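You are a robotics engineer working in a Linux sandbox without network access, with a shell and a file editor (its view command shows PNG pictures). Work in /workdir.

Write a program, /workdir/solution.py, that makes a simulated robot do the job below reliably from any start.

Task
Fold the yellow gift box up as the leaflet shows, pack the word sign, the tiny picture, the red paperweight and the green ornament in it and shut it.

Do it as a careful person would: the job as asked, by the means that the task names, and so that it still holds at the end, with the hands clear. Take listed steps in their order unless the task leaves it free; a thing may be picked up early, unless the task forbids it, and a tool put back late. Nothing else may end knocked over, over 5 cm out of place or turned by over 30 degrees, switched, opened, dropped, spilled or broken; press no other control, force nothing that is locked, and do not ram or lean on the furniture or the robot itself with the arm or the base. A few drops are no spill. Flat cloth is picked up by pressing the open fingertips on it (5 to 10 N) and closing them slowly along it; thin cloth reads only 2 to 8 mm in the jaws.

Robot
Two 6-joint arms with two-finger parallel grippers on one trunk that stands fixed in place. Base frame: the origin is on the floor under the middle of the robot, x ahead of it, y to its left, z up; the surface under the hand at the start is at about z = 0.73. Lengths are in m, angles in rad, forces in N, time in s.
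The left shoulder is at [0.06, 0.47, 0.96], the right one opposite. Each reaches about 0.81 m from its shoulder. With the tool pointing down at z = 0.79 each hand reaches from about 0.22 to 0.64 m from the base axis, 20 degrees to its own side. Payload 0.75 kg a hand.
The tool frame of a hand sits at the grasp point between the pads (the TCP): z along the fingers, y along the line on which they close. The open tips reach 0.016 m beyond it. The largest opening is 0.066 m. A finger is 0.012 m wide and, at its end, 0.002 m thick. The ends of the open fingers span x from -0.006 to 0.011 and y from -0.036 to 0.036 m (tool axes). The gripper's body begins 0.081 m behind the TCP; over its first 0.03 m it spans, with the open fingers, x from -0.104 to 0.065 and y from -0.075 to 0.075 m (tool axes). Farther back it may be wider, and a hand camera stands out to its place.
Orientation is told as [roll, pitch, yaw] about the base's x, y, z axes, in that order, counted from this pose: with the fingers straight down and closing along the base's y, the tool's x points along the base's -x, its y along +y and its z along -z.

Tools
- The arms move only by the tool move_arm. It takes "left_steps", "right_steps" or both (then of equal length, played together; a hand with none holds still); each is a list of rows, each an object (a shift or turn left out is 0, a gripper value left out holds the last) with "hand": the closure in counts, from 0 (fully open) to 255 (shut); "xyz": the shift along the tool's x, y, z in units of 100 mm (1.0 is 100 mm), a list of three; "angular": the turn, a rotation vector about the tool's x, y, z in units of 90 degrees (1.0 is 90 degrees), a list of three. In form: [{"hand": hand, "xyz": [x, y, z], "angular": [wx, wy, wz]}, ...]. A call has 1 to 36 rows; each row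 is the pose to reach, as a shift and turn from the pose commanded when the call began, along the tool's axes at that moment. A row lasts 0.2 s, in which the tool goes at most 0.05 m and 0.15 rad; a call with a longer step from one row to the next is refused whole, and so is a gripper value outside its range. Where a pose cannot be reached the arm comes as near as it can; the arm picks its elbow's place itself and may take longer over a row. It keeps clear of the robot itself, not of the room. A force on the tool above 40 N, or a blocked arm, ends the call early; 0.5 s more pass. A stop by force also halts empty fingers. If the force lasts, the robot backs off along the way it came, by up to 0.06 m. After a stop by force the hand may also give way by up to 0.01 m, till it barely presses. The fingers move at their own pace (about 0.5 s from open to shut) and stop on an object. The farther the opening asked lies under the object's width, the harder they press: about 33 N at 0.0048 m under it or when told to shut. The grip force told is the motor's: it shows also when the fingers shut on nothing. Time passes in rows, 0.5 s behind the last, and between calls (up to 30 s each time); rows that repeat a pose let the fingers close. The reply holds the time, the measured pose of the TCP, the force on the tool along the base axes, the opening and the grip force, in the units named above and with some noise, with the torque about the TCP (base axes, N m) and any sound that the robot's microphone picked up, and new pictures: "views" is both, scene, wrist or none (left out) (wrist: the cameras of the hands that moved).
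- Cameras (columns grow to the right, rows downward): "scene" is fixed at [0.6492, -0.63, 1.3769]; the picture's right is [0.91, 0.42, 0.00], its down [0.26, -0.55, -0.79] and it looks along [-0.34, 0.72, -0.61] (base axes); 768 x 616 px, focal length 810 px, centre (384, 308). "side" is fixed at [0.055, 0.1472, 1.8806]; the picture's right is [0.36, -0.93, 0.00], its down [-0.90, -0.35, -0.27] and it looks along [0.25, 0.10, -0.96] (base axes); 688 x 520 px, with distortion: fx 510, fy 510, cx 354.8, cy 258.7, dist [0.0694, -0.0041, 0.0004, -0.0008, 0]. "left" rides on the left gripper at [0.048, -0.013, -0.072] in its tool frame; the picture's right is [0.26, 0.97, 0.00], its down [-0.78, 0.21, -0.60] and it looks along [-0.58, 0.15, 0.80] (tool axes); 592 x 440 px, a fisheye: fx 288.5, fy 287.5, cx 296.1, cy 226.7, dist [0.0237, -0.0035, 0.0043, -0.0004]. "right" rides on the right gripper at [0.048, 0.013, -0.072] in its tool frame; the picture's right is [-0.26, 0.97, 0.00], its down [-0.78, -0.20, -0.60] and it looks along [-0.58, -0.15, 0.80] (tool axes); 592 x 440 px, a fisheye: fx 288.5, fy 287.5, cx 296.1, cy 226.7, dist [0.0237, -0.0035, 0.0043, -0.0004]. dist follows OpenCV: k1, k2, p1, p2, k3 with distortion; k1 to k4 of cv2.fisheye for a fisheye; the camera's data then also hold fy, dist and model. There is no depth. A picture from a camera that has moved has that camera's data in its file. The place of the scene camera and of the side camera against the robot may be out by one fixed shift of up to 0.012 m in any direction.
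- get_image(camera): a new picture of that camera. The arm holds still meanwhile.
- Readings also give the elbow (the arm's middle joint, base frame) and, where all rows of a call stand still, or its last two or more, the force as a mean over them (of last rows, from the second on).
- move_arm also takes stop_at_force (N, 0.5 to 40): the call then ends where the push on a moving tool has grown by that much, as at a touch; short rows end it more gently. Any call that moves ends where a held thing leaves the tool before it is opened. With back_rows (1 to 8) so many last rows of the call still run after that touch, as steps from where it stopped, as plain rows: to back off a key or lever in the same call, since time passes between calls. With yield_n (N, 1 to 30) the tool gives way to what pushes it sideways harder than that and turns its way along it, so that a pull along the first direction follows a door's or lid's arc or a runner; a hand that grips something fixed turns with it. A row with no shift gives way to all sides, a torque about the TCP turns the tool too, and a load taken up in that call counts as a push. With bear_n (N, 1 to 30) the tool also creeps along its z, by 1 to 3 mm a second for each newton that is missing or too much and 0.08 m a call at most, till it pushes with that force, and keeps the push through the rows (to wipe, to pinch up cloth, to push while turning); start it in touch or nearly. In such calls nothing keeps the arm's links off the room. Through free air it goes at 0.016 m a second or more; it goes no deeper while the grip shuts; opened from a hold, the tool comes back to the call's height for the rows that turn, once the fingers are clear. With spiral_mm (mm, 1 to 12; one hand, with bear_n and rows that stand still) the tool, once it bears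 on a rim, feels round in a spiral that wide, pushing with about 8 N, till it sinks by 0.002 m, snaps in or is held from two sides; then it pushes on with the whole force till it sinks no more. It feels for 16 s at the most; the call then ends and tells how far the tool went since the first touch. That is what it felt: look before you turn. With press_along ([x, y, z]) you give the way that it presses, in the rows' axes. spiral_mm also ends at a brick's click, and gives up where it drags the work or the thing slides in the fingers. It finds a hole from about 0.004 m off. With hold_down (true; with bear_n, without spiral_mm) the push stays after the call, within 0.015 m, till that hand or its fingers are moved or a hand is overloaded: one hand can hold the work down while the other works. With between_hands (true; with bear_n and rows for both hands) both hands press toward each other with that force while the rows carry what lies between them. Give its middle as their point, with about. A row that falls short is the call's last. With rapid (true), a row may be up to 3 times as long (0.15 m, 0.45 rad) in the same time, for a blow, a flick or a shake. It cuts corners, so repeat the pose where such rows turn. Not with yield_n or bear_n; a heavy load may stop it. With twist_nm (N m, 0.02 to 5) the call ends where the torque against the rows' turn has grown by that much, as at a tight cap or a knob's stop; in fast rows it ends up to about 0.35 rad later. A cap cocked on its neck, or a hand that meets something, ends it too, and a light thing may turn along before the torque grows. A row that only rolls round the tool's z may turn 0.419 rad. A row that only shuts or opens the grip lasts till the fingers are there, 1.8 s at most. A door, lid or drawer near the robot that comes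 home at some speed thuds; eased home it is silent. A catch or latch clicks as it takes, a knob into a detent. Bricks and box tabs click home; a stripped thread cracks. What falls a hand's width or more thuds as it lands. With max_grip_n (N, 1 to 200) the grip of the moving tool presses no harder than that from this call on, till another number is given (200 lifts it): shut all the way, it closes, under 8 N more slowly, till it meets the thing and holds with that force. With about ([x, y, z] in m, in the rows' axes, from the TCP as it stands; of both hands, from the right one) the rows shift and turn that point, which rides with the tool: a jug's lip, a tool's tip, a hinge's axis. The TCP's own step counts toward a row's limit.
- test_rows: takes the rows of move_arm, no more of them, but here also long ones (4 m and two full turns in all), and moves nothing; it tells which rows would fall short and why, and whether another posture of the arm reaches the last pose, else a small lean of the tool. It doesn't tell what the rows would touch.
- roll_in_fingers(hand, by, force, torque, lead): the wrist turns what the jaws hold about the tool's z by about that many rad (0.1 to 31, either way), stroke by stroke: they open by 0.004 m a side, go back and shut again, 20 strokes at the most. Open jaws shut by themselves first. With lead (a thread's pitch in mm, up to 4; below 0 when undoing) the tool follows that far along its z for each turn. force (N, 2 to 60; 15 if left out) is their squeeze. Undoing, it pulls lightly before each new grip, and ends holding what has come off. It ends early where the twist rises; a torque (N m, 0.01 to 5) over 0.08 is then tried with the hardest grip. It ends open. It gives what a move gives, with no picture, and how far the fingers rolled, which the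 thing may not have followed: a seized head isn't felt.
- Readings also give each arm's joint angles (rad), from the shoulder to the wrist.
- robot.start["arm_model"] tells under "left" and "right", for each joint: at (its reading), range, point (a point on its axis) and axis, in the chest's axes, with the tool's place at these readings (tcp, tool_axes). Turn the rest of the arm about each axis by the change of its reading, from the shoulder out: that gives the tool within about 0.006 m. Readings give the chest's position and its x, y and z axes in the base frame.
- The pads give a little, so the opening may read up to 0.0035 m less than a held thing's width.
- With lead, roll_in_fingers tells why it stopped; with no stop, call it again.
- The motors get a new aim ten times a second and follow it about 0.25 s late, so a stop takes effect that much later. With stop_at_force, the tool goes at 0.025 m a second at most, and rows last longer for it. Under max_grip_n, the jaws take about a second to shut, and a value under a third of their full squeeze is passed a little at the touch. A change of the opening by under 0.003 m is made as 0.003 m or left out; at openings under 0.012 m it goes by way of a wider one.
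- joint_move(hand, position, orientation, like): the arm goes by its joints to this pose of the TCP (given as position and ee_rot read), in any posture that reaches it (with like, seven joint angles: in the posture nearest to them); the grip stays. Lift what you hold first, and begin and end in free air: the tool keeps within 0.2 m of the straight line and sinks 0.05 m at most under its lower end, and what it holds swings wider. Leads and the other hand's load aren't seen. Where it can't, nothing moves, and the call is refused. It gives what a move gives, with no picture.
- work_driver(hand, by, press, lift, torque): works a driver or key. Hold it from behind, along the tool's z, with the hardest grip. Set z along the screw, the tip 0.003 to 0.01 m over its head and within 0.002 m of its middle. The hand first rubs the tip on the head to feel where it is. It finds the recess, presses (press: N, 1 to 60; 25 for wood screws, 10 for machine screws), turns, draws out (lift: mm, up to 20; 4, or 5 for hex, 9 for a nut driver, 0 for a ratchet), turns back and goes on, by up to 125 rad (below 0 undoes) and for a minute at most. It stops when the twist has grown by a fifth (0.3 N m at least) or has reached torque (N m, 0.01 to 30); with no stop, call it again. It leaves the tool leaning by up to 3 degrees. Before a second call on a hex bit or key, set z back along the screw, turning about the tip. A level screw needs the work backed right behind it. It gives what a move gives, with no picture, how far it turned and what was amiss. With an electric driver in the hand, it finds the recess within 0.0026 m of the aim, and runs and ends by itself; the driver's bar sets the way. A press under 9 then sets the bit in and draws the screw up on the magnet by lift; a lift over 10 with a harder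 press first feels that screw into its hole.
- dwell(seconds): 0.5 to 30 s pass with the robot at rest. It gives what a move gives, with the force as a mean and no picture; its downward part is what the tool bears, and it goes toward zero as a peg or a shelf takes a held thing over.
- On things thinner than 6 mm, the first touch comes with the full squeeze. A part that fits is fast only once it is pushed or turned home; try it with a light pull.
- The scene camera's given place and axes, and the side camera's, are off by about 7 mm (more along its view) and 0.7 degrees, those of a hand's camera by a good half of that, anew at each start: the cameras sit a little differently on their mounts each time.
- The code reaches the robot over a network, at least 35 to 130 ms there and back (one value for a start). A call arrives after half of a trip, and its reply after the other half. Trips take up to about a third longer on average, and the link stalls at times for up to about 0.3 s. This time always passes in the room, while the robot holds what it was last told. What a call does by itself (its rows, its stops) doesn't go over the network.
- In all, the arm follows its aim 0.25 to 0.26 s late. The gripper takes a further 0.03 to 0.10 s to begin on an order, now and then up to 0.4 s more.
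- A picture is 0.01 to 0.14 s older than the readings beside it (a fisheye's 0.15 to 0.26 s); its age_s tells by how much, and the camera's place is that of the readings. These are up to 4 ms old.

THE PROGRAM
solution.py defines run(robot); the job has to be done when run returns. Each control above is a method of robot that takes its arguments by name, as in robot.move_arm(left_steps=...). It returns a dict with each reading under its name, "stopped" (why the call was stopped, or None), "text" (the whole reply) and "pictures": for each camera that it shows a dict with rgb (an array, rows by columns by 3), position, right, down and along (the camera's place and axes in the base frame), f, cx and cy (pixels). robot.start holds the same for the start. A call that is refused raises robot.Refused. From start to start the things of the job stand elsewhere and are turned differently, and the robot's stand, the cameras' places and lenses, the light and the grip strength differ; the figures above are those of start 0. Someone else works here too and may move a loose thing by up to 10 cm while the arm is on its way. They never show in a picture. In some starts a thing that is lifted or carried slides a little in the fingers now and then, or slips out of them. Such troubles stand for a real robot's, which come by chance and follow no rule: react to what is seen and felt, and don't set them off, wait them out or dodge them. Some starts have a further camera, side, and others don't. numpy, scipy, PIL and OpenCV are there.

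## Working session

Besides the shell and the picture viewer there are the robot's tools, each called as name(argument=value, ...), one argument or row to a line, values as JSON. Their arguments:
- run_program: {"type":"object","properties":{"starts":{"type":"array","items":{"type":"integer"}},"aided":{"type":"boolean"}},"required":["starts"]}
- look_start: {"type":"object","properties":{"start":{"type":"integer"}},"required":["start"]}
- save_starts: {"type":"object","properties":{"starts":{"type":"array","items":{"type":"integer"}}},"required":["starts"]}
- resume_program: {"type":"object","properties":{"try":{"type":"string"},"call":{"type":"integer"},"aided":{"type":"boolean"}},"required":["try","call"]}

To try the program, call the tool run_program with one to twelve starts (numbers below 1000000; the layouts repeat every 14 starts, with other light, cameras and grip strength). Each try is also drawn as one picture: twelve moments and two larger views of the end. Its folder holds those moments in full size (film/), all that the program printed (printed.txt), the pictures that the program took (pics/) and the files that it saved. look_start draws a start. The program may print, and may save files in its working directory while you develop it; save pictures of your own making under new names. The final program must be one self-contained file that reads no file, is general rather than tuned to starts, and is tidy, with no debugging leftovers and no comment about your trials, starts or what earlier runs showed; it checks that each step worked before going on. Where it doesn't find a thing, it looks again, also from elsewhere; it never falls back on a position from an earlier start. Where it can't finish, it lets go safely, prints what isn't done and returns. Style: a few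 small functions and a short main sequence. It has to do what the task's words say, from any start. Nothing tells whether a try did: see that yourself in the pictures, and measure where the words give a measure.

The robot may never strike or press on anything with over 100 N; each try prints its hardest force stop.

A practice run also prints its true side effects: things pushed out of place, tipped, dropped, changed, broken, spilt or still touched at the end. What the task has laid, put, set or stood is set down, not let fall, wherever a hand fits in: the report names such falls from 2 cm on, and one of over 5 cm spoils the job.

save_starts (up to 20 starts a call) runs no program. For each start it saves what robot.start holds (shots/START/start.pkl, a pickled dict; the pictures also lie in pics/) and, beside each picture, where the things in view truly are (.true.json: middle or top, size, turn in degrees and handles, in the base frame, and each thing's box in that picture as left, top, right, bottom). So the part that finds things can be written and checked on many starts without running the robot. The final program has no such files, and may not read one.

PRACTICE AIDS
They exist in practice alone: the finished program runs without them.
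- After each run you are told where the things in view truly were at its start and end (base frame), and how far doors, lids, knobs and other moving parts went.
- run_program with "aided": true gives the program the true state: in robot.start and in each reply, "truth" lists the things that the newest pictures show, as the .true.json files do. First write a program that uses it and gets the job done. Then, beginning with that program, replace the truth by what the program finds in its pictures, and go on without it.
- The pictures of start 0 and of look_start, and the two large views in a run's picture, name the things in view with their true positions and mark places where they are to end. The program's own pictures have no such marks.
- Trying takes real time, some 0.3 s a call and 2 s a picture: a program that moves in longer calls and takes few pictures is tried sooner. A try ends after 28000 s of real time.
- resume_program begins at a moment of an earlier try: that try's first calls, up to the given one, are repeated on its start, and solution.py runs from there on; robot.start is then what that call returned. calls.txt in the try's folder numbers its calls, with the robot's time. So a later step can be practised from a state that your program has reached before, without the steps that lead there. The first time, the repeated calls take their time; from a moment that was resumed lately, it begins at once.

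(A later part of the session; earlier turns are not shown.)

```bash
cd /workdir && cat ops.py
```

```text
from track import *
import itertools, copy
def lean(way,tilt,back=None):
    """Fingers tilted from straight down towards way."""
    way=unit(way); return aim(way*sin(tilt)-Z*cos(tilt),way if back is None else back)
def outward(arm,box,p=(0,0,0)):
    v=box.T[:3,:3].T@(box.point(p)-shoulder(arm.name)); return unit([v[0],v[1],0])
def park(g,arm): g.fly(arm,pose([0.30,-0.30*SIDE[arm.name],0.98],DOWN))
def snap(g,arm): v=View(g.picture(arm.name),arm,g.reply); prepare(v,g.arms); return v
def look(g,arm,target,height=0.2,tilt=5,swing=0,roll=0):
    """A view of a point on the table from the hand's camera, that high above it."""
    v=(target-shoulder(arm.name))*(1,1,0); R=turn(unit(v),np.radians(roll))@lean(rz(np.radians(swing))@v,tilt)
    ray=R@[-sin(18),0,cos(18)]; T=pose(target+ray*height/ray[2]-R@[0.048,0,-0.072],R)
    wrist=T[:3,3]-0.2*R[:,2]-shoulder(arm.name); far=np.hypot(*wrist[:2])
    T[:2,3]-=wrist[:2]/far*max(0,far-np.sqrt(0.575**2-wrist[2]**2))
    g.fly(arm,T,grip=0,rest=2); return snap(g,arm)
def survey(g):
    box,_=find_blank([View(p) for p in g.robot.start['pictures'].values()]); views=[]; park(g,g.right)
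    for n,arm in enumerate(g.arms):
        for i,spot in enumerate([(.25,5,0,0),(.18,0,50,15),(.17,10,-50,-15),(.16,-10+20*n,0,25),(.16,15,20,-25),(.16,0,-20,0)]):
            views.append(look(g,arm,box.point((0,30-60*n,0)),*spot))
            if n==i==0: box,_=find_blank(views,box)
            box=fit(box,views,arms=g.arms[:n+1],radii=(40,30,20,12,6,3,2) if i==0 else (20,10,5,2))
            print('(%d %.2f %.2f)'%(box.edges,box.share,box.rms),end=' ')
        print((arm.offset*1e3).round(),(arm.mount*1e3).round()); park(g,arm)
    return box
def locate(g,box,creases=(),p=(0,0,0),arm=None,**spot):
    if g.robot is None: return box
    view=look(g,arm or g.left,box.point(p),**spot); box=track(box,[view],creases)
    if creases: box=max([track(Box(box.x,box.y,box.yaw,{**box.angles,creases[0]:box.angles[creases[0]]+d}),[view],creases,(.002,.01,12)) for d in (0,-15,15)],key=lambda b:b.share)
    g.est=box
    print('  seen %.4f %.4f %.1f'%(box.x,box.y,np.degrees(box.yaw)),{c:round(box.angles[c]) for c in creases},'(%d %.2f)'%(box.edges,box.share),'true',g.info(),g.angles())
    return box
def toe(R, y=0.0):
    """The lowest point of a fingertip whose inner face is y from the middle."""
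    return np.array([-6 * np.clip(R[2, 0] * 20, -1, 1), y - 2 * np.clip(R[2, 1] * 5, -1, 1) * (y == 0), 16])
def rise(g, arm, mm=70, **options):
    T = arm.pose; g.go(arm, T, rest=0, step=6); g.go(arm, pose(Z * mm / 1000) @ T, step=20, **options)
def descend(g, arm, T, grip, way=Z):
    """Flies to above the pose and comes down to 5 mm over it."""
    above = lambda mm: pose(way * mm / 1000) @ T
    g.fly(arm, above(75), grip=grip); g.go(arm, above(20)); g.go(arm, above(5), step=5)
def bear(g, arm, poses, forces, point, **options):
    Q = arm.orders(poses, forces, point); g.play({arm: Q + Q[-1:]}, **options)
def hold(g, arm, T, point, force=20, against=np.zeros(3)):
    descend(g, arm, T, 255)
    bear(g, arm, [pose(Z * h / 1000) @ T for h in (3, 1, 0, 0, 0, 0, 0, 0)], [-Z * force * t + against * u for t, u in ((0, 0), (0, 0), (0.2, 0), (0.5, 0), (0.8, 0), (1, 0), (1, 0.5), (1, 1))], point)
def walls(box):
    P = np.vstack(box.rims()); return cKDTree(np.vstack([P[P[:, 2] > TABLE + 0.012], [0, 0, 0]]))
def distance(tree, P): return min(tree.query(P, distance_upper_bound=0.06)[0].min(), 0.06) * 1000
def holds(arm, box, spots):
    """Ways for the arm to press on one of the spots, the best first: (worth, pose, point of the finger, hull)."""
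    found = []; tree = walls(box)
    for rank, p in enumerate(spots):
        for tilt, swing, spin in itertools.product((10, 25, 40), (0, -35, 35, -70, 70), (0, -45, 45, 90)):
            R = lean(rz(np.radians(swing)) @ outward(arm, box), tilt) @ rz(np.radians(spin))
            T = box.tool((*p, CARD), R, toe(R)); P, room = sweep(arm, [T, pose(Z * 0.075) @ T])
            if room > 3: found.append((min(room, 25, 2 * distance(tree, P)) - rank - tilt / 15 - abs(swing) / 70 - abs(spin) / 90, T, toe(R), P[:len(P) // 2], (p, tilt, swing, spin)))
    return sorted(found, key=lambda h: -h[0])
def tilted(box, y, angle):
    """The move that tips the box about its line at y so that the other end rises."""
    T = box.T @ pose((0, y / 1000, 0)); return T @ pose((0, 0, 0), rx(-np.sign(y) * np.radians(angle))) @ inv(T)
def pinches(arm, box, spots, moves):
    """Ways for the arm to pinch a wall at one of the spots and move it, the best first."""
    found = []
    for (rank, (name, p)), more, flip, cant in itertools.product(enumerate(spots), (0, 8), (1, -1), (0, -20, 20, -35, 35, -50, 50)):
        if name == 'front' and more: continue
        T = pinch(box, name, p, -PANELS[name][2], flip, cant, {name: 88 + more})
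        if name == 'front': T = pose(box.way(Y * 0.0035)) @ pinch(box, name, p, Y, flip, cant, {name: 90 - more})
        P, room = sweep(arm, [M @ T for M in moves] + [T @ pose(-Z * 0.06)], 30)
        if room > 3: found.append((min(room, 25) - rank - abs(cant) / 15 - more / 3, T, None, P[:len(P) // (len(moves) + 1)], (name, p, more, flip, cant)))
    return sorted(found, key=lambda h: -h[0])
def clamp(g, arm, T, opening=46):
    descend(g, arm, T, counts(opening), -T[:3, 2]); g.go(arm, T, step=3); g.go(arm, T, grip=255, rest=3, free=False); print('  grip %.1f' % arm.opening)
def unclamp(g, arm):
    T = arm.pose; g.go(arm, T, grip=counts(30), rest=2, free=False); g.go(arm, T @ pose(-Z * 0.07))
def plan(g, box, options, spots):
    """Picks an arm, one of the options (cost, what, poses, opening) for it, and a hold for the other arm, with most room."""
    best = (0,)
    for arm, other in (g.arms, g.arms[::-1]):
        swept = [(min(room, 25) - cost, what, P) for cost, what, poses, opening in options for P, room in [sweep(arm, poses, opening)]]
        swept = sorted((s for s in swept if s[0] > best[0]), key=lambda s: -s[0])[:12]
        grips = (spots(other) if callable(spots) else holds(other, box, spots)) if swept else []
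        for worth, what, P in swept:
            tree = cKDTree(P)
            for value, T, point, H, how in grips:
                if min(worth, value) + (worth + value) / 10 <= best[0]: break
                score = min(worth, value, distance(tree, H) - 12) + (worth + value) / 10
                if score > best[0]: best = (score, arm, what, other, T, point, how)
    if len(best) == 1: raise Trouble('the hands cannot both reach the box')
    print('  plan %.0f'%best[0], best[1].name, best[2][-1], 'hold', best[6]); return best[1:6]
class Flap:
    """A flap that lies on the table, worked at one place along its crease."""
    def __init__(self, name, along, length=None):
        _, point, way, outline = PANELS[name]; self.inward = -way; self.along = np.abs(np.cross(Z, way))
        self.crease = np.array([*point, CARD / 2]) + self.along * along
        self.length = length or ((np.array(outline) - point) @ way[:2]).max()
    def out(self, angle): return Z * sin(angle) - self.inward * cos(angle)
    def under(self, angle, radius): return self.crease + self.out(angle) * radius - self.out(angle + 90) * CARD / 2
    def axes(self, tilt, cant, flip): return lean(self.inward, tilt, self.along * flip) @ ry(np.radians(cant))
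def lift_pose(box, flap, R, angle, opening=66, out=0):
    point = np.array([0, -opening / 2 * np.sign(R[:, 1] @ flap.inward), 16])
    return box.tool(flap.under(angle, flap.length + out), R, point), point
def lift(g, arm, box, flap, R, least, most):
    """Raises a flat flap by its edge: the closing finger finds the edge, the arm presses on it and takes it up by friction."""
    start, point = lift_pose(box, flap, R, 0, out=4)
    descend(g, arm, start, 0); bear(g, arm, [pose(Z * h / 1000) @ start for h in (3, 1, 0, -1)], [-Z * f for f in (0, 0, 1, 3)], point)
    def where(t):
        p=box.place(arm,point*(1,arm.opening/66,1))-flap.crease; u=-p@flap.inward
        print(t,'r%.1f z%.1f a%.0f o%.0f F%s'%(np.hypot(u,p[2])-flap.length,p[2]+1.5,np.degrees(np.arctan2(p[2]+1.5,u)),arm.opening,(-np.array([box.way(flap.inward),Z])@arm.force).round()),end=';'); return p
    where('  down'); floor = box.place(arm, point)[2]
    arm.grip = 255; bear(g, arm, [pose(-Z / 1000) @ start] * 10, [-Z * 3] * 10, point, max_grip_n=4.5); where('  seat')
    opening = arm.opening; seat = box.place(arm, point * (1, opening / 66, 1)); nominal, flap = flap, copy.copy(flap); arm.goal = arm.q; shift = np.zeros(3)
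    flap.crease = flap.crease + (*seat[:2], floor) - flap.under(0, flap.length); held = 0
    for angles, seconds in ((np.r_[0, 0, 0:8.1:1], 0), (np.r_[9.5:14.1:1.5], 10), (np.r_[16:21:2], 10), (np.r_[22:27:2], 5), (np.r_[29:36:3], 0)):
        path = [lift_pose(box, flap, R, a, opening) for a in angles]
        bear(g, arm, [T for T, _ in path], [box.way(flap.out(a + 90) * (min(a, 20) / 6 - 1.5) - flap.out(a) * min(least + a / 4, most)) for a in angles], path[0][1])
        if seconds: g.wait(seconds)
        where('  up')
        if opening - arm.opening > 22: break
        held = angles[-1]; edge = box.place(arm, point * (1, arm.opening / 66, 1)); shift = flap.inward * (flap.inward @ (edge - nominal.under(held, flap.length)))
    T = arm.pose; g.go(arm, T, grip=0, rest=2, free=False, max_grip_n=200)
    g.go(arm, pose(box.way(-flap.inward * 0.012)) @ T, step=8); rise(g, arm, 40, views='wrist'); print('->',g.angles(),g.info())
    return held, shift
def side_path(flap):
    """Where the fingertip goes to push a side wall up and far over, and the force that it needs."""
    return [(np.maximum(flap.under(a, flap.length) - flap.out(max(a, 72)) * min(10, 5 + a / 12), (-999, -999, 0.8)),
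             flap.out(a + 90) * np.interp(a, (0, 80, 130, 152), (0, 4, 5, 10)) + flap.inward * np.interp(a, (30, 80), (6, 0))) for a in np.r_[7, 7, 12:153:10]]
def front_path(flap):
    """Where the fingertip goes to stand the front wall up, and the force that it needs."""
    edge = [(flap.under(a, flap.length) - Z * min(10, 6 + a / 5), flap.inward * 4) for a in np.r_[5, 5, 8:24:3]]
    return edge + [(flap.crease - flap.inward * d + Z * 24, flap.inward * np.interp(d, (1.5, 30), (7, 3))) for d in np.linspace(68, 1.5, 11)]
def fold_poses(box, flap, R, path): 
    point = toe(R, -18 * np.sign(R[:, 1] @ flap.inward)); return [box.tool(p, R, point) for p, _ in path(flap)], point
def fold(g, arm, box, flap, R, path, seconds):
    """Gets a finger under a raised flap, pushes it over and holds it there so that the crease sets."""
    poses, point = fold_poses(box, flap, R, path); start = pose(box.way(-flap.inward * 0.008)) @ poses[0]; forces = [box.way(f) for _, f in path(flap)]
    descend(g, arm, start, counts(36)); g.go(arm, start, step=3, free=False)
    bear(g, arm, [blend(start, poses[0], 0.5), poses[0]] + poses, [np.zeros(3), forces[0] / 3] + forces, point)
    print('  folded',(box.place(arm,point)-apply(inv(box.T)@poses[-1],point/1000)*1000).round(1),end=' '); g.wait(seconds); g.see(arm.name); print(g.angles(),end=' ')
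    back = pose(box.way(Z * 0.008 - flap.inward * 0.03)) @ poses[-1]
    g.go(arm, back, pose(Z * 0.07) @ back, step=10, views='wrist'); print('->',g.angles(),g.info())
def plan_flap(g, box, name, places, spots, path, length=None):
    options = []
    for (rank, (first, then)), flip in itertools.product(enumerate(places), (1, -1)):
        lifted, pushed = Flap(name, first, length), Flap(name, then, length); R = lifted.axes(7, 0, flip)
        up = [lift_pose(box, lifted, R, a, 50)[0] for a in (0, 35)]; over = fold_poses(box, pushed, R, path)[0]
        options.append((rank, (lifted, pushed, R, (first, then, flip)), up + over[::4] + over[-1:], 45))
    return plan(g, box, options, spots)
def raise_flap(g, box, name, places, spots, path, force=(6, 9), length=None):
    arm, (lifted, pushed, R, _), other, T, point = plan_flap(g, box, name, places, spots, path, length)
    park(g, arm); hold(g, other, T, point, 22, against=box.way(-lifted.inward * 5)); print('  holder', other.force)
    held = 0
    for _ in range(3):
        held, shift = lift(g, arm, box, lifted, R, force[0], force[int(held < 14)]); print('  held',held,shift.round(1))
        box = Box(*box.point(shift)[:2], box.yaw, box.angles)
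        if held > 25 or g.robot is None: break
    fold(g, arm, box, pushed, R, path, 20); park(g, arm); rise(g, other); park(g, other)
def pinch(box, name, spot, into, flip, cant, angles):
    """The tool's pose with the fingertips at a spot of a panel, entered along into, at these crease angles."""
    M = folded({**box.angles, **angles})[name]
    return box.tool(apply(M, (*spot, CARD / 2)), M[:3, :3] @ aim(into, np.cross(into, Z) * flip) @ ry(np.radians(cant)))
def ear_path(box, name, R):
    side = PANELS[name][0]; s = side[1]; end = np.sign(PANELS[name][2][1])
    first = box.angles.get(name, 0); steps = [(first, 24), (first, 12)] + [(a, 3) for a in np.linspace(first, 130, 15)]; places = [folded({side: min(90, box.angles[side] + 4), name: a})[name] for a, _ in steps]
    return [box.tool(apply(M, (97 * s, 101 * end, -off)), R) for M, (_, off) in zip(places, steps)], [box.way(M[:3, 2]) * max(a, 0) / 80 for M, (a, _) in zip(places, steps)]
def plan_ear(g, box, name):
    options = []; s = name[1]; end = np.sign(PANELS[name][2][1])
    for swing, tilt, spin in itertools.product((0, -20, 20, -35), (40, 30, 50), (0, 180)):
        R = lean(rz(np.radians(swing * s * end)) @ Y * -end, tilt) @ rz(np.radians(spin))
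        options.append((abs(tilt - 40) / 5 + abs(swing) / 5, (R, (swing, tilt, spin)), ear_path(box, name, R)[0][::8], 0))
    return plan(g, box, options, [(0, -20 * end), (-35 * s, -20 * end), (0, -45 * end), (-35 * s, -45 * end), (0, 10 * end)])
def fold_ear(g, box, name):
    arm, (R, _), other, T, point = plan_ear(g, box, name); park(g, arm); hold(g, other, T, point, 18)
    poses, forces = ear_path(box, name, R); descend(g, arm, poses[0], 255, -poses[0][:3, 2]); g.go(arm, poses[0], step=3)
    bear(g, arm, poses[:8], forces[:8], TIP); g.see(arm.name); print('  ',g.angles(),end=' ')
    bear(g, arm, poses[8:], forces[8:], TIP); g.wait(10); g.see(arm.name); print('  ',g.angles(),end=' ')
    g.go(arm, *poses[-2:-8:-1], step=8, rest=0); rise(g, arm, 50, views='wrist'); print('->',g.angles(),g.info()); park(g, arm); rise(g, other); park(g, other)
STAND = [(100, 3), (72, 3), (69, 9), (65, 15), (58, 22), (48, 27), (36, 29), (24, 29), (14, 28), (7, 27), (2.5, 27), (2.5, 27)]
ROLL = [(-140, 42, 60, 0, 0), (-122, 52, 60, 0, 0), (-106, 62, 60, 1, 0), (-92, 69, 60, 2, 0), (-78, 72, 60, 3, 0), (-65, 72, 60, 3, 1), (-53, 68, 60, 3, 2), (-44, 61, 60, 3, 3), (-38, 52, 60, 2, 4),
        (-36, 44, 60, 1, 5), (-36, 37, 56, 0, 6), (-38, 31, 48, 0, 6), (-42, 25, 38, 0, 6), (-47, 20, 30, 0, 5), (-53, 17, 22, 0, 4), (-59, 16, 15, 0, 2), (-62, 16, 10, 0, 1)]
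def roll_path(box, x, flip, tilt):
    """The tool's poses while the leading finger rolls the inner wall over and down and the other one backs the front wall."""
< truncated lines 184-228 >
...:
    options = []
    for swing, tilt, spin in itertools.product((-30, -50, -70), (45, 35), (0, 180)):
        R = lean(rz(np.radians(swing)) @ X, tilt) @ rz(np.radians(spin)); arc = [(-125, 135, 2), (-98, 135, 2)] + [(-98 + a / 12, 135 - a / 10, a) for a in range(9, 109, 9)]
        poses = [box.tool((x, 70.6 + r * cos(a), r * sin(a)), R, toe(R)) for x, r, a in arc]
        options.append((abs(swing + 30) / 10 + (45 - tilt) / 3 + spin / 90, (poses, (swing, tilt, spin)), poses[::3] + poses[-1:], 0))
    return plan(g, box, options, front_holds(box, [np.eye(4), tilted(box, -72, 15)]))
def raise_lid(g, box):
    arm, (poses, _), other, T, _ = plan_lid(g, box); park(g, arm); clamp(g, other, T)
    g.go(other, tilted(box, -72, 17) @ T, step=5, free=False)
    descend(g, arm, poses[0], 255, -poses[0][:3, 2]); g.go(arm, *poses[:2], step=5, free=False, views='wrist'); print(g.angles(),g.info())
    g.go(other, T, step=5, free=False); bear(g, other, [T] * 3, [-Z * f for f in (4, 8, 12)], TIP)
    g.go(arm, *poses[2:], free=False); g.wait(10); g.see(arm.name); print(g.angles(),g.info())
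    g.go(arm, *poses[-2:-7:-1], rest=0); g.go(arm, poses[-6] @ pose(-Z * 0.08), views='wrist'); print('->',g.angles(),g.info()); park(g, arm); unclamp(g, other); park(g, other)
def plan_flap_turn(g, box, name, most=120, cants=(25, 35)):
    _, crease, way, _ = PANELS[name]; options = []; s = way[0]
    for cant, flip, lower in itertools.product(cants if s else (0, 20, -20, 35), (1, -1), (0, -15, 15, 30)):
        spot, into = ((103 * s, 210), (-s * sin(cant), -cos(cant), 0)) if s else ((0, 257), (sin(cant), -cos(cant), 0))
        turns = [pinch(box, name, spot, into, flip, 0, {name: a, 'back': box.angles['back'] - lower * min(a, 60) / 60}) for a in np.linspace(0, most, 16)]
        options.append((abs(cant - cants[0] * abs(s)) / 5 + abs(lower) / 5, (turns, (cant, flip, lower)), [turns[0] @ pose(-Z * 0.06)] + turns[::3], 20))
    return plan(g, box, options, front_holds(box, [np.eye(4)]))
def turn_flap(g, box, name, most=120, cants=(25, 35)):
    arm, (turns, _), other, T, _ = plan_flap_turn(g, box, name, most, cants); park(g, arm); clamp(g, other, T); bear(g, other, [T] * 3, [-Z * f for f in (4, 8, 12)], TIP)
    new = locate(g, box, ['back', 'lid'], (0, 120, 60), height=.22); M = lambda b: b.T @ np.diag([1e-3, 1e-3, 1e-3, 1]) @ folded(b.angles)['lid']; turns = [M(new) @ inv(M(box)) @ T for T in turns]
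    clamp(g, arm, turns[0], 66); g.go(arm, *turns[1:], free=False)
    g.wait(10); g.see(arm.name); print('  %.1f'%arm.opening,g.angles(),g.info())
    g.go(arm, *turns[-2:int(len(turns)*.55):-1], free=False); unclamp(g, arm); g.see(arm.name); print('->',g.angles(),g.info()); park(g, arm); unclamp(g, other); park(g, other)
def iron_tuck(g, box):
    M = folded(box.angles)['lid']; options = []; steps = [(d, 30) for d in np.linspace(22, -34, 9)] + [(-35, 20), (-35, 11)]
    for cant, flip in itertools.product((0, 15, -15, 30), (1, -1)):
        into = np.array([sin(cant), -cos(cant), 0]); R = M[:3, :3] @ aim(into, np.cross(into, Z) * flip)
        poses = [box.tool(apply(M, (0, 241 + d, o / 2 - np.interp(d, (-25, -5), (1.5, 8)))), R) for d, o in steps]
        options.append((abs(cant) / 5, (poses, (cant, flip)), [poses[0] @ pose(-Z * 0.07)] + poses[::5], 30))
    arm, (poses, _), other, T, _ = plan(g, box, options, front_holds(box, [np.eye(4)])); park(g, arm); clamp(g, other, T); bear(g, other, [T] * 3, [-Z * f for f in (4, 8, 12)], TIP)
    way = box.way(M[:3, 1]); descend(g, arm, poses[0], counts(30), -poses[0][:3, 2]); g.go(arm, poses[0], step=3,views='wrist'); print(g.angles(),g.info(),arm.opening)
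    Q = arm.orders(poses, [-way * f for f in (0, 1, 2, 4, 4, 4, 4, 3, 2, 1, 0)]); g.play({arm: Q[:9] + Q[8:9]}, views='wrist'); print(g.angles(),g.info(),arm.opening)
    arm.grip = counts(steps[-1][1]); g.play({arm: Q[9:] + Q[-1:] * 2}); g.wait(10); g.see(arm.name); print(g.angles(),g.info(),arm.opening)
    g.go(arm, poses[8], grip=counts(45), free=False, rest=2); g.go(arm, poses[0] @ pose(-Z * 0.05), views='wrist'); print('->',g.angles(),g.info()); park(g, arm); unclamp(g, other); park(g, other)
def iron_path(box, name, cant, flip):
    parent, crease, way, _ = PANELS[name]; M = folded(box.angles)[parent]; s = name[1]
    up, depth, steps = (Y, 205, [(d, 28) for d in np.linspace(34, -25, 9)] + [(-26, 18), (-26, 13)]) if parent == 'lid' else (X * s, 102, [(d, 32) for d in np.linspace(34, -28, 9)] + [(-29, 25), (-29, 20)])
    into = -up * cos(cant) - way * sin(cant); R = M[:3, :3] @ aim(into, np.cross(into, Z) * flip)
    return [box.tool(apply(M, np.r_[crease, o / 2 - np.interp(d, (-25, -5), (1.5, 7))] + way * d + up * depth), R) for d, o in steps], steps
def plan_iron(g, box, name, spots):
    options = []
    for cant, flip in itertools.product((15, 0, 30, -15, 45), (1, -1)):
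        poses, steps = iron_path(box, name, cant, flip)
        options.append((abs(cant - 15) / 5, (poses, steps, (cant, flip)), [poses[0] @ pose(-Z * 0.07)] + poses[::5], 28))
    return plan(g, box, options, spots)
def iron(g, box, name, spots, force=4):
    arm, (poses, steps, _), other, T, point = plan_iron(g, box, name, spots); park(g, arm); hold(g, other, T, point, 20); way = box.way(folded(box.angles)[PANELS[name][0]][:3, :3] @ PANELS[name][2])
    descend(g, arm, poses[0], counts(steps[0][1]), -poses[0][:3, 2]); g.go(arm, poses[0], step=3)
    Q = arm.orders(poses, [-way * f * force / 4 for f in (0, 0, 1, 2, 4, 4, 4, 3, 2, 1, 0)]); g.play({arm: Q[:9] + Q[8:9]}, views='wrist'); print(g.angles(),g.info(),arm.opening)
    arm.grip = counts(steps[-1][1]); g.play({arm: Q[9:] + Q[-1:] * 2}); g.wait(10); g.see(arm.name); print(g.angles(),g.info(),arm.opening)
    g.go(arm, poses[8], grip=counts(36), free=False, rest=2); g.go(arm, *poses[7:2:-1], rest=0); g.go(arm, poses[3] @ pose(-Z * 0.09), views='wrist'); print('->',g.angles(),g.info()); park(g, arm); rise(g, other); park(g, other)
def shift(g, box, goal, spots):
    moves = [blend(box.T, goal.T, t) @ inv(box.T) for t in np.linspace(0, 1, 5)]
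    ways = [(h[0], arm, h[1], h[4]) for arm in g.arms for h in pinches(arm, box, spots, moves)[:1]]
    _, arm, T, how = max(ways, key=lambda w: w[0]); print('  shift', arm.name, how); clamp(g, arm, T)
    g.go(arm, *[pose(Z * 0.002) @ M @ T for M in moves], moves[-1] @ T, step=10, free=False); unclamp(g, arm); park(g, arm)
    return Box(goal.x, goal.y, goal.yaw, box.angles)
def tell(g, box):
    for k,n in (('back','back wall'),('lid','lid')): box.angles[k]=g.truth[n]['now']
    if g.robot is None: box.angles.update(back=45,lid=-4)


def mash_path(box, name, most):
    """Where the fingertip goes, and with what force, to press the lid down by a standing flap's edge and fold that flap far over."""
    flap = Flap(name, 0 if name == 'tuck' else 190); first = box.angles[name]; path = []
    for share, a, lift, press in [(1, first, 25, 0), (1, first, 8, 0)] + [(s, first, 0, 1) for s in np.linspace(1, 0, 5)] + [(0, first, 0, 4)] + [(0, a, 0, np.interp(a, (100, 125, 160), (8, 3, 0))) for a in np.linspace(first, most, 13)]:
        slope = max(148 - a, 0); radius = flap.length - 9 * cos(slope); tip = flap.under(a, radius) - flap.out(a + 90) * 9 * sin(slope) + Z * lift
        path.append((apply(folded({c: share * box.angles[c] for c in ('back', 'lid')})['lid'], tip), flap.out(a + 90) * min(150, 5 * (a - first)) / radius - flap.out(a) * press))
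    return path
def mash(g, box, name, most):
    options = []; way = PANELS[name][2]
    for tilt, swing, spin in itertools.product((38, 30), (0, 30, -30), (0, 90, -90, 180)):
        R = lean(rz(np.radians(swing)) @ way, tilt) @ rz(np.radians(spin))
        options.append((abs(tilt - 38) / 4 + abs(swing) / 8, (R, (tilt, swing, spin)), [box.tool(p, R, toe(R)) for p, _ in mash_path(box, name, most)[::4]], 0))
    arm, (R, _), other, T, _ = plan(g, box, options, front_holds(box, [np.eye(4)]))
    if other.grip < 255: park(g, arm); clamp(g, other, T); bear(g, other, [T] * 3, [-Z * f for f in (4, 8, 12)], TIP)
    box = locate(g, box, ['back', 'lid'], (0, 140, 30), height=.22); path = mash_path(box, name, most); poses = [box.tool(p, R, toe(R)) for p, _ in path]; forces = [box.way(F) for _, F in path]
    descend(g, arm, poses[0], 255); bear(g, arm, poses[:9], forces[:9], toe(R), views='wrist'); print(g.angles(), g.info())
    bear(g, arm, poses[9:], forces[9:], toe(R)); g.wait(10); g.see(arm.name); print(g.angles(), g.info(), (box.place(arm, toe(R)) - path[-1][0]).round(1))
    g.go(arm, *poses[-3:7:-2], pose(Z * 0.09) @ poses[8], step=10, views='wrist'); print('->', g.angles(), g.info())
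    return box
def shut_path(box):
    """Where the fingertip goes to get under the lid's left edge, swing the lid up and over, and press it down."""
    back, lid = box.angles['back'], max(box.angles['lid'], -5); on = lambda b, l, x, off: apply(folded({'back': b, 'lid': l})['lid'], (x, 215, -off))
    under = [on(back, lid, x, 0) * (1, 1, 0) + Z * 3 for x in (-110, -68)]
    swing = [on(b, min(lid, 0), -68, np.interp(b, (20, 90), (14, 8))) for b in np.linspace(back + 10, 90, 8)] + [on(88, l, x, 0) for l, x in ((5, -55), (13, -42), (21, -35), (29, -35), (35, -35))]
    return under, swing, [swing[-1] * (1, 1, 0) + Z * z for z in np.linspace(swing[-1][2] - 5, 76, 7)]
def plan_swing(g, box):
    options = []
    for swing, tilt, spin in itertools.product((-20, -40, 0), (45, 35), (0, 180)):
        R = lean(rz(np.radians(swing)) @ X, tilt) @ rz(np.radians(spin))
        options.append((abs(swing + 20) / 10 + (45 - tilt) / 3 + spin / 90, (R, (swing, tilt, spin)), [box.tool(p, R, toe(R)) for p in sum(shut_path(box), [])[::-2]], 0))
    return plan(g, box, options, lambda arm: [h for h in pinches(arm, box, [('front', (52, -97))], [np.eye(4)]) if -0.7 < box.way(X) @ h[1][:3, 2] < -0.5])
def swing_lid(g, box):
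    arm, (R, _), other, T, _ = plan_swing(g, box)
    park(g, arm); clamp(g, other, T); bear(g, other, [T] * 3, [-Z * f for f in (4, 8, 12)], TIP)
    box = locate(g, box, ['back', 'lid'], (0, 120, 30), height=.22)
    under, swing, down = ([box.tool(p, R, toe(R)) for p in part] for part in shut_path(box))
    descend(g, arm, under[0], 255); g.go(arm, *under, step=6, free=False); g.go(arm, *swing[:8], free=False, rest=0)
    g.go(arm, *swing[8:11], step=8, free=False); g.wait(8); g.go(arm, *swing[9:2:-1], free=False, rest=0); g.go(arm, swing[3] @ pose(-Z * 0.07)); park(g, arm); unclamp(g, other); park(g, other)
    box.angles.update(back=52, lid=10); return locate(g, box, ['back', 'lid'], (0, 60, 60), height=.24)
def plan_lower(g, box):
    on = lambda b, l, off=0: apply(folded({'back': b, 'lid': l})['lid'], (-10, 182, -off)); b, l = box.angles['back'], box.angles['lid']
    path = [on(b, l, 35), on(b, l, 8)] + [on(a, l) for a in np.linspace(b + 5, 90, 4)] + [on(90, a) for a in np.linspace(l + 8, 64, 7)]; options = []; blocks = []
    for tilt, swing, spin in itertools.product((45, 52), (0, 25, 45), (0, 180)):
        R = lean(rz(np.radians(swing)) @ -Y, tilt) @ rz(np.radians(spin)); poses = [box.tool(p, R, toe(R)) for p in path]
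        options.append((swing / 10 + (tilt - 45) / 3 + spin / 90, (poses, (tilt, swing, spin)), poses[::3], 0))
    for tilt, cant, spin in itertools.product((35, 28), (0, 20), (0, 180)):
        R = ry(np.radians(cant)) @ lean(Y, tilt) @ rz(np.radians(spin)); T = box.tool((-5, -78, 26), R); P, room = sweep(g.right, [T, pose(box.way(-Y * 0.015)) @ T @ pose(-Z * 0.07)], 50)
        if room > 3: blocks.append((min(room, 25) - cant / 10 - (35 - tilt) / 3, T, TIP, P[:len(P) // 2], (tilt, cant, spin)))
    return plan(g, box, options, lambda arm: sorted(blocks, key=lambda h: -h[0]) if arm is g.right else [])
def lower_lid(g, box):
    arm, (poses, _), other, T, _ = plan_lower(g, box); clear = pose(box.way(-Y * 0.015)) @ T; park(g, arm)
    descend(g, other, clear, counts(50), -T[:3, 2]); g.go(other, clear, T, step=5, free=False)
    descend(g, arm, poses[0], 255, -poses[0][:3, 2]); g.go(arm, *poses[:6], step=10, free=False); print(g.see(), g.info()); g.go(arm, *poses[6:], step=8, free=False); print(g.see(), g.info())
    g.go(other, clear, clear @ pose(-Z * 0.07)); print(g.see(), g.info()); box.angles.update(back=89, lid=62); return box
def plan_tuck(g, box):
    options = []; backs = []
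    for x, tilt, cant in itertools.product((20, 35), (6, 9), (0, 10, 20)):
        R = lean(Y, tilt, X) @ ry(np.radians(cant)); at = lambda y, z, R=R, x=x: box.tool((x, y, z), R, (0, -33 * np.sign(R[1, 1]), 16))
        options.append((x / 15 + tilt - 6 + cant / 5, (at, x, (x, tilt, cant)), [at(-84, 90), at(-84, 56), at(-55, 56), at(-62, 42), at(-35, 42)], 66))
    for tilt, swing, spin in itertools.product((35, 45), (0, 30, 50), (0, 180)):
        R = lean(rz(np.radians(swing)) @ -Y, tilt) @ rz(np.radians(spin)); T = box.tool((25, 77, 26), R); P, room = sweep(g.left, [T, pose(box.way(Y * 0.02) + Z * 0.075) @ T])
        if room > 3: backs.append((min(room, 25) - swing / 10 - (tilt - 35) / 5, R, TIP, P[:len(P) // 2], (tilt, swing, spin)))
    return plan(g, box, options, lambda arm: sorted(backs, key=lambda h: -h[0]) if arm is g.left else [])
def tuck_in(g, box):
    arm, (at, x, _), other, R, _ = plan_tuck(g, box)
    def tell_(t=''): g.see(arm.name); g.see(); print(t, g.angles(), g.info(), box.place(arm, (0, -33 * np.sign(at(0,0)[:3,1]@box.way(Y)), 16)).round(), box.place(other).round())
    g.fly(arm, at(-84, 140), grip=0, rest=2)
    if g.robot: box = track(box, [snap(g, arm)], ['lid']); assert box.share>.6; print('seen',box.x,box.y,np.degrees(box.yaw),box.angles['lid'],box.share,g.info(),g.angles())
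    arm, (at, x, _), other, R, _ = plan_tuck(g, box)
    g.go(arm, at(-84, 95)); g.go(arm, at(-84, 66), step=5, free=False); tell_('on'); rise(g, other)
    back = lambda y: box.tool((x, y, 26), R); descend(g, other, back(95), 255); g.go(other, back(95), back(79), step=5, free=False); tell_('backed')
    def both(poses, forces, **options):
        g.play({arm: arm.orders(poses, [box.way(Y * f - Z * p) for f, p in forces]), other: other.orders([back(77)] * len(poses), [box.way(-Y * f) for f, _ in forces])}, **options)
    both([at(-84, 61)] + [at(y, 56) for y in np.linspace(-84, -55, 9)] + [at(-55, 56)] * 2, [(f, 2) for f in (0, 0, 0, 1, 2.5, 4, 6, 7.5, 9, 10, 10, 10)]); tell_('pushed')
    both([at(y, z) for y, z in zip(np.linspace(-56, -61, 6), np.linspace(54, 42, 6))] + [at(-61, 42)], [(f, p) for f, p in zip((10, 10, 10, 9, 7, 5, 4), (3, 4, 5, 6, 7, 8, 8))]); tell_('in')
    both([at(-64, 42)] * 3, [(2, 6), (0, 4), (0, 2)]); g.go(other, back(95), step=8, free=False); rise(g, other); park(g, other)
    g.go(arm, at(-64, 44), at(-66, 65), step=5, free=False); tell_('let go'); g.go(arm, at(-40, 65), at(-40, 52))
    bear(g, arm, [at(-40, z) for z in (49, 46, 44, 43, 42, 42)], [-Z * f for f in (1, 3, 5, 8, 10, 12)], TIP); g.wait(5); tell_('pressed')
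    rise(g, arm); tell_('off'); g.wait(30); tell_('later')
```

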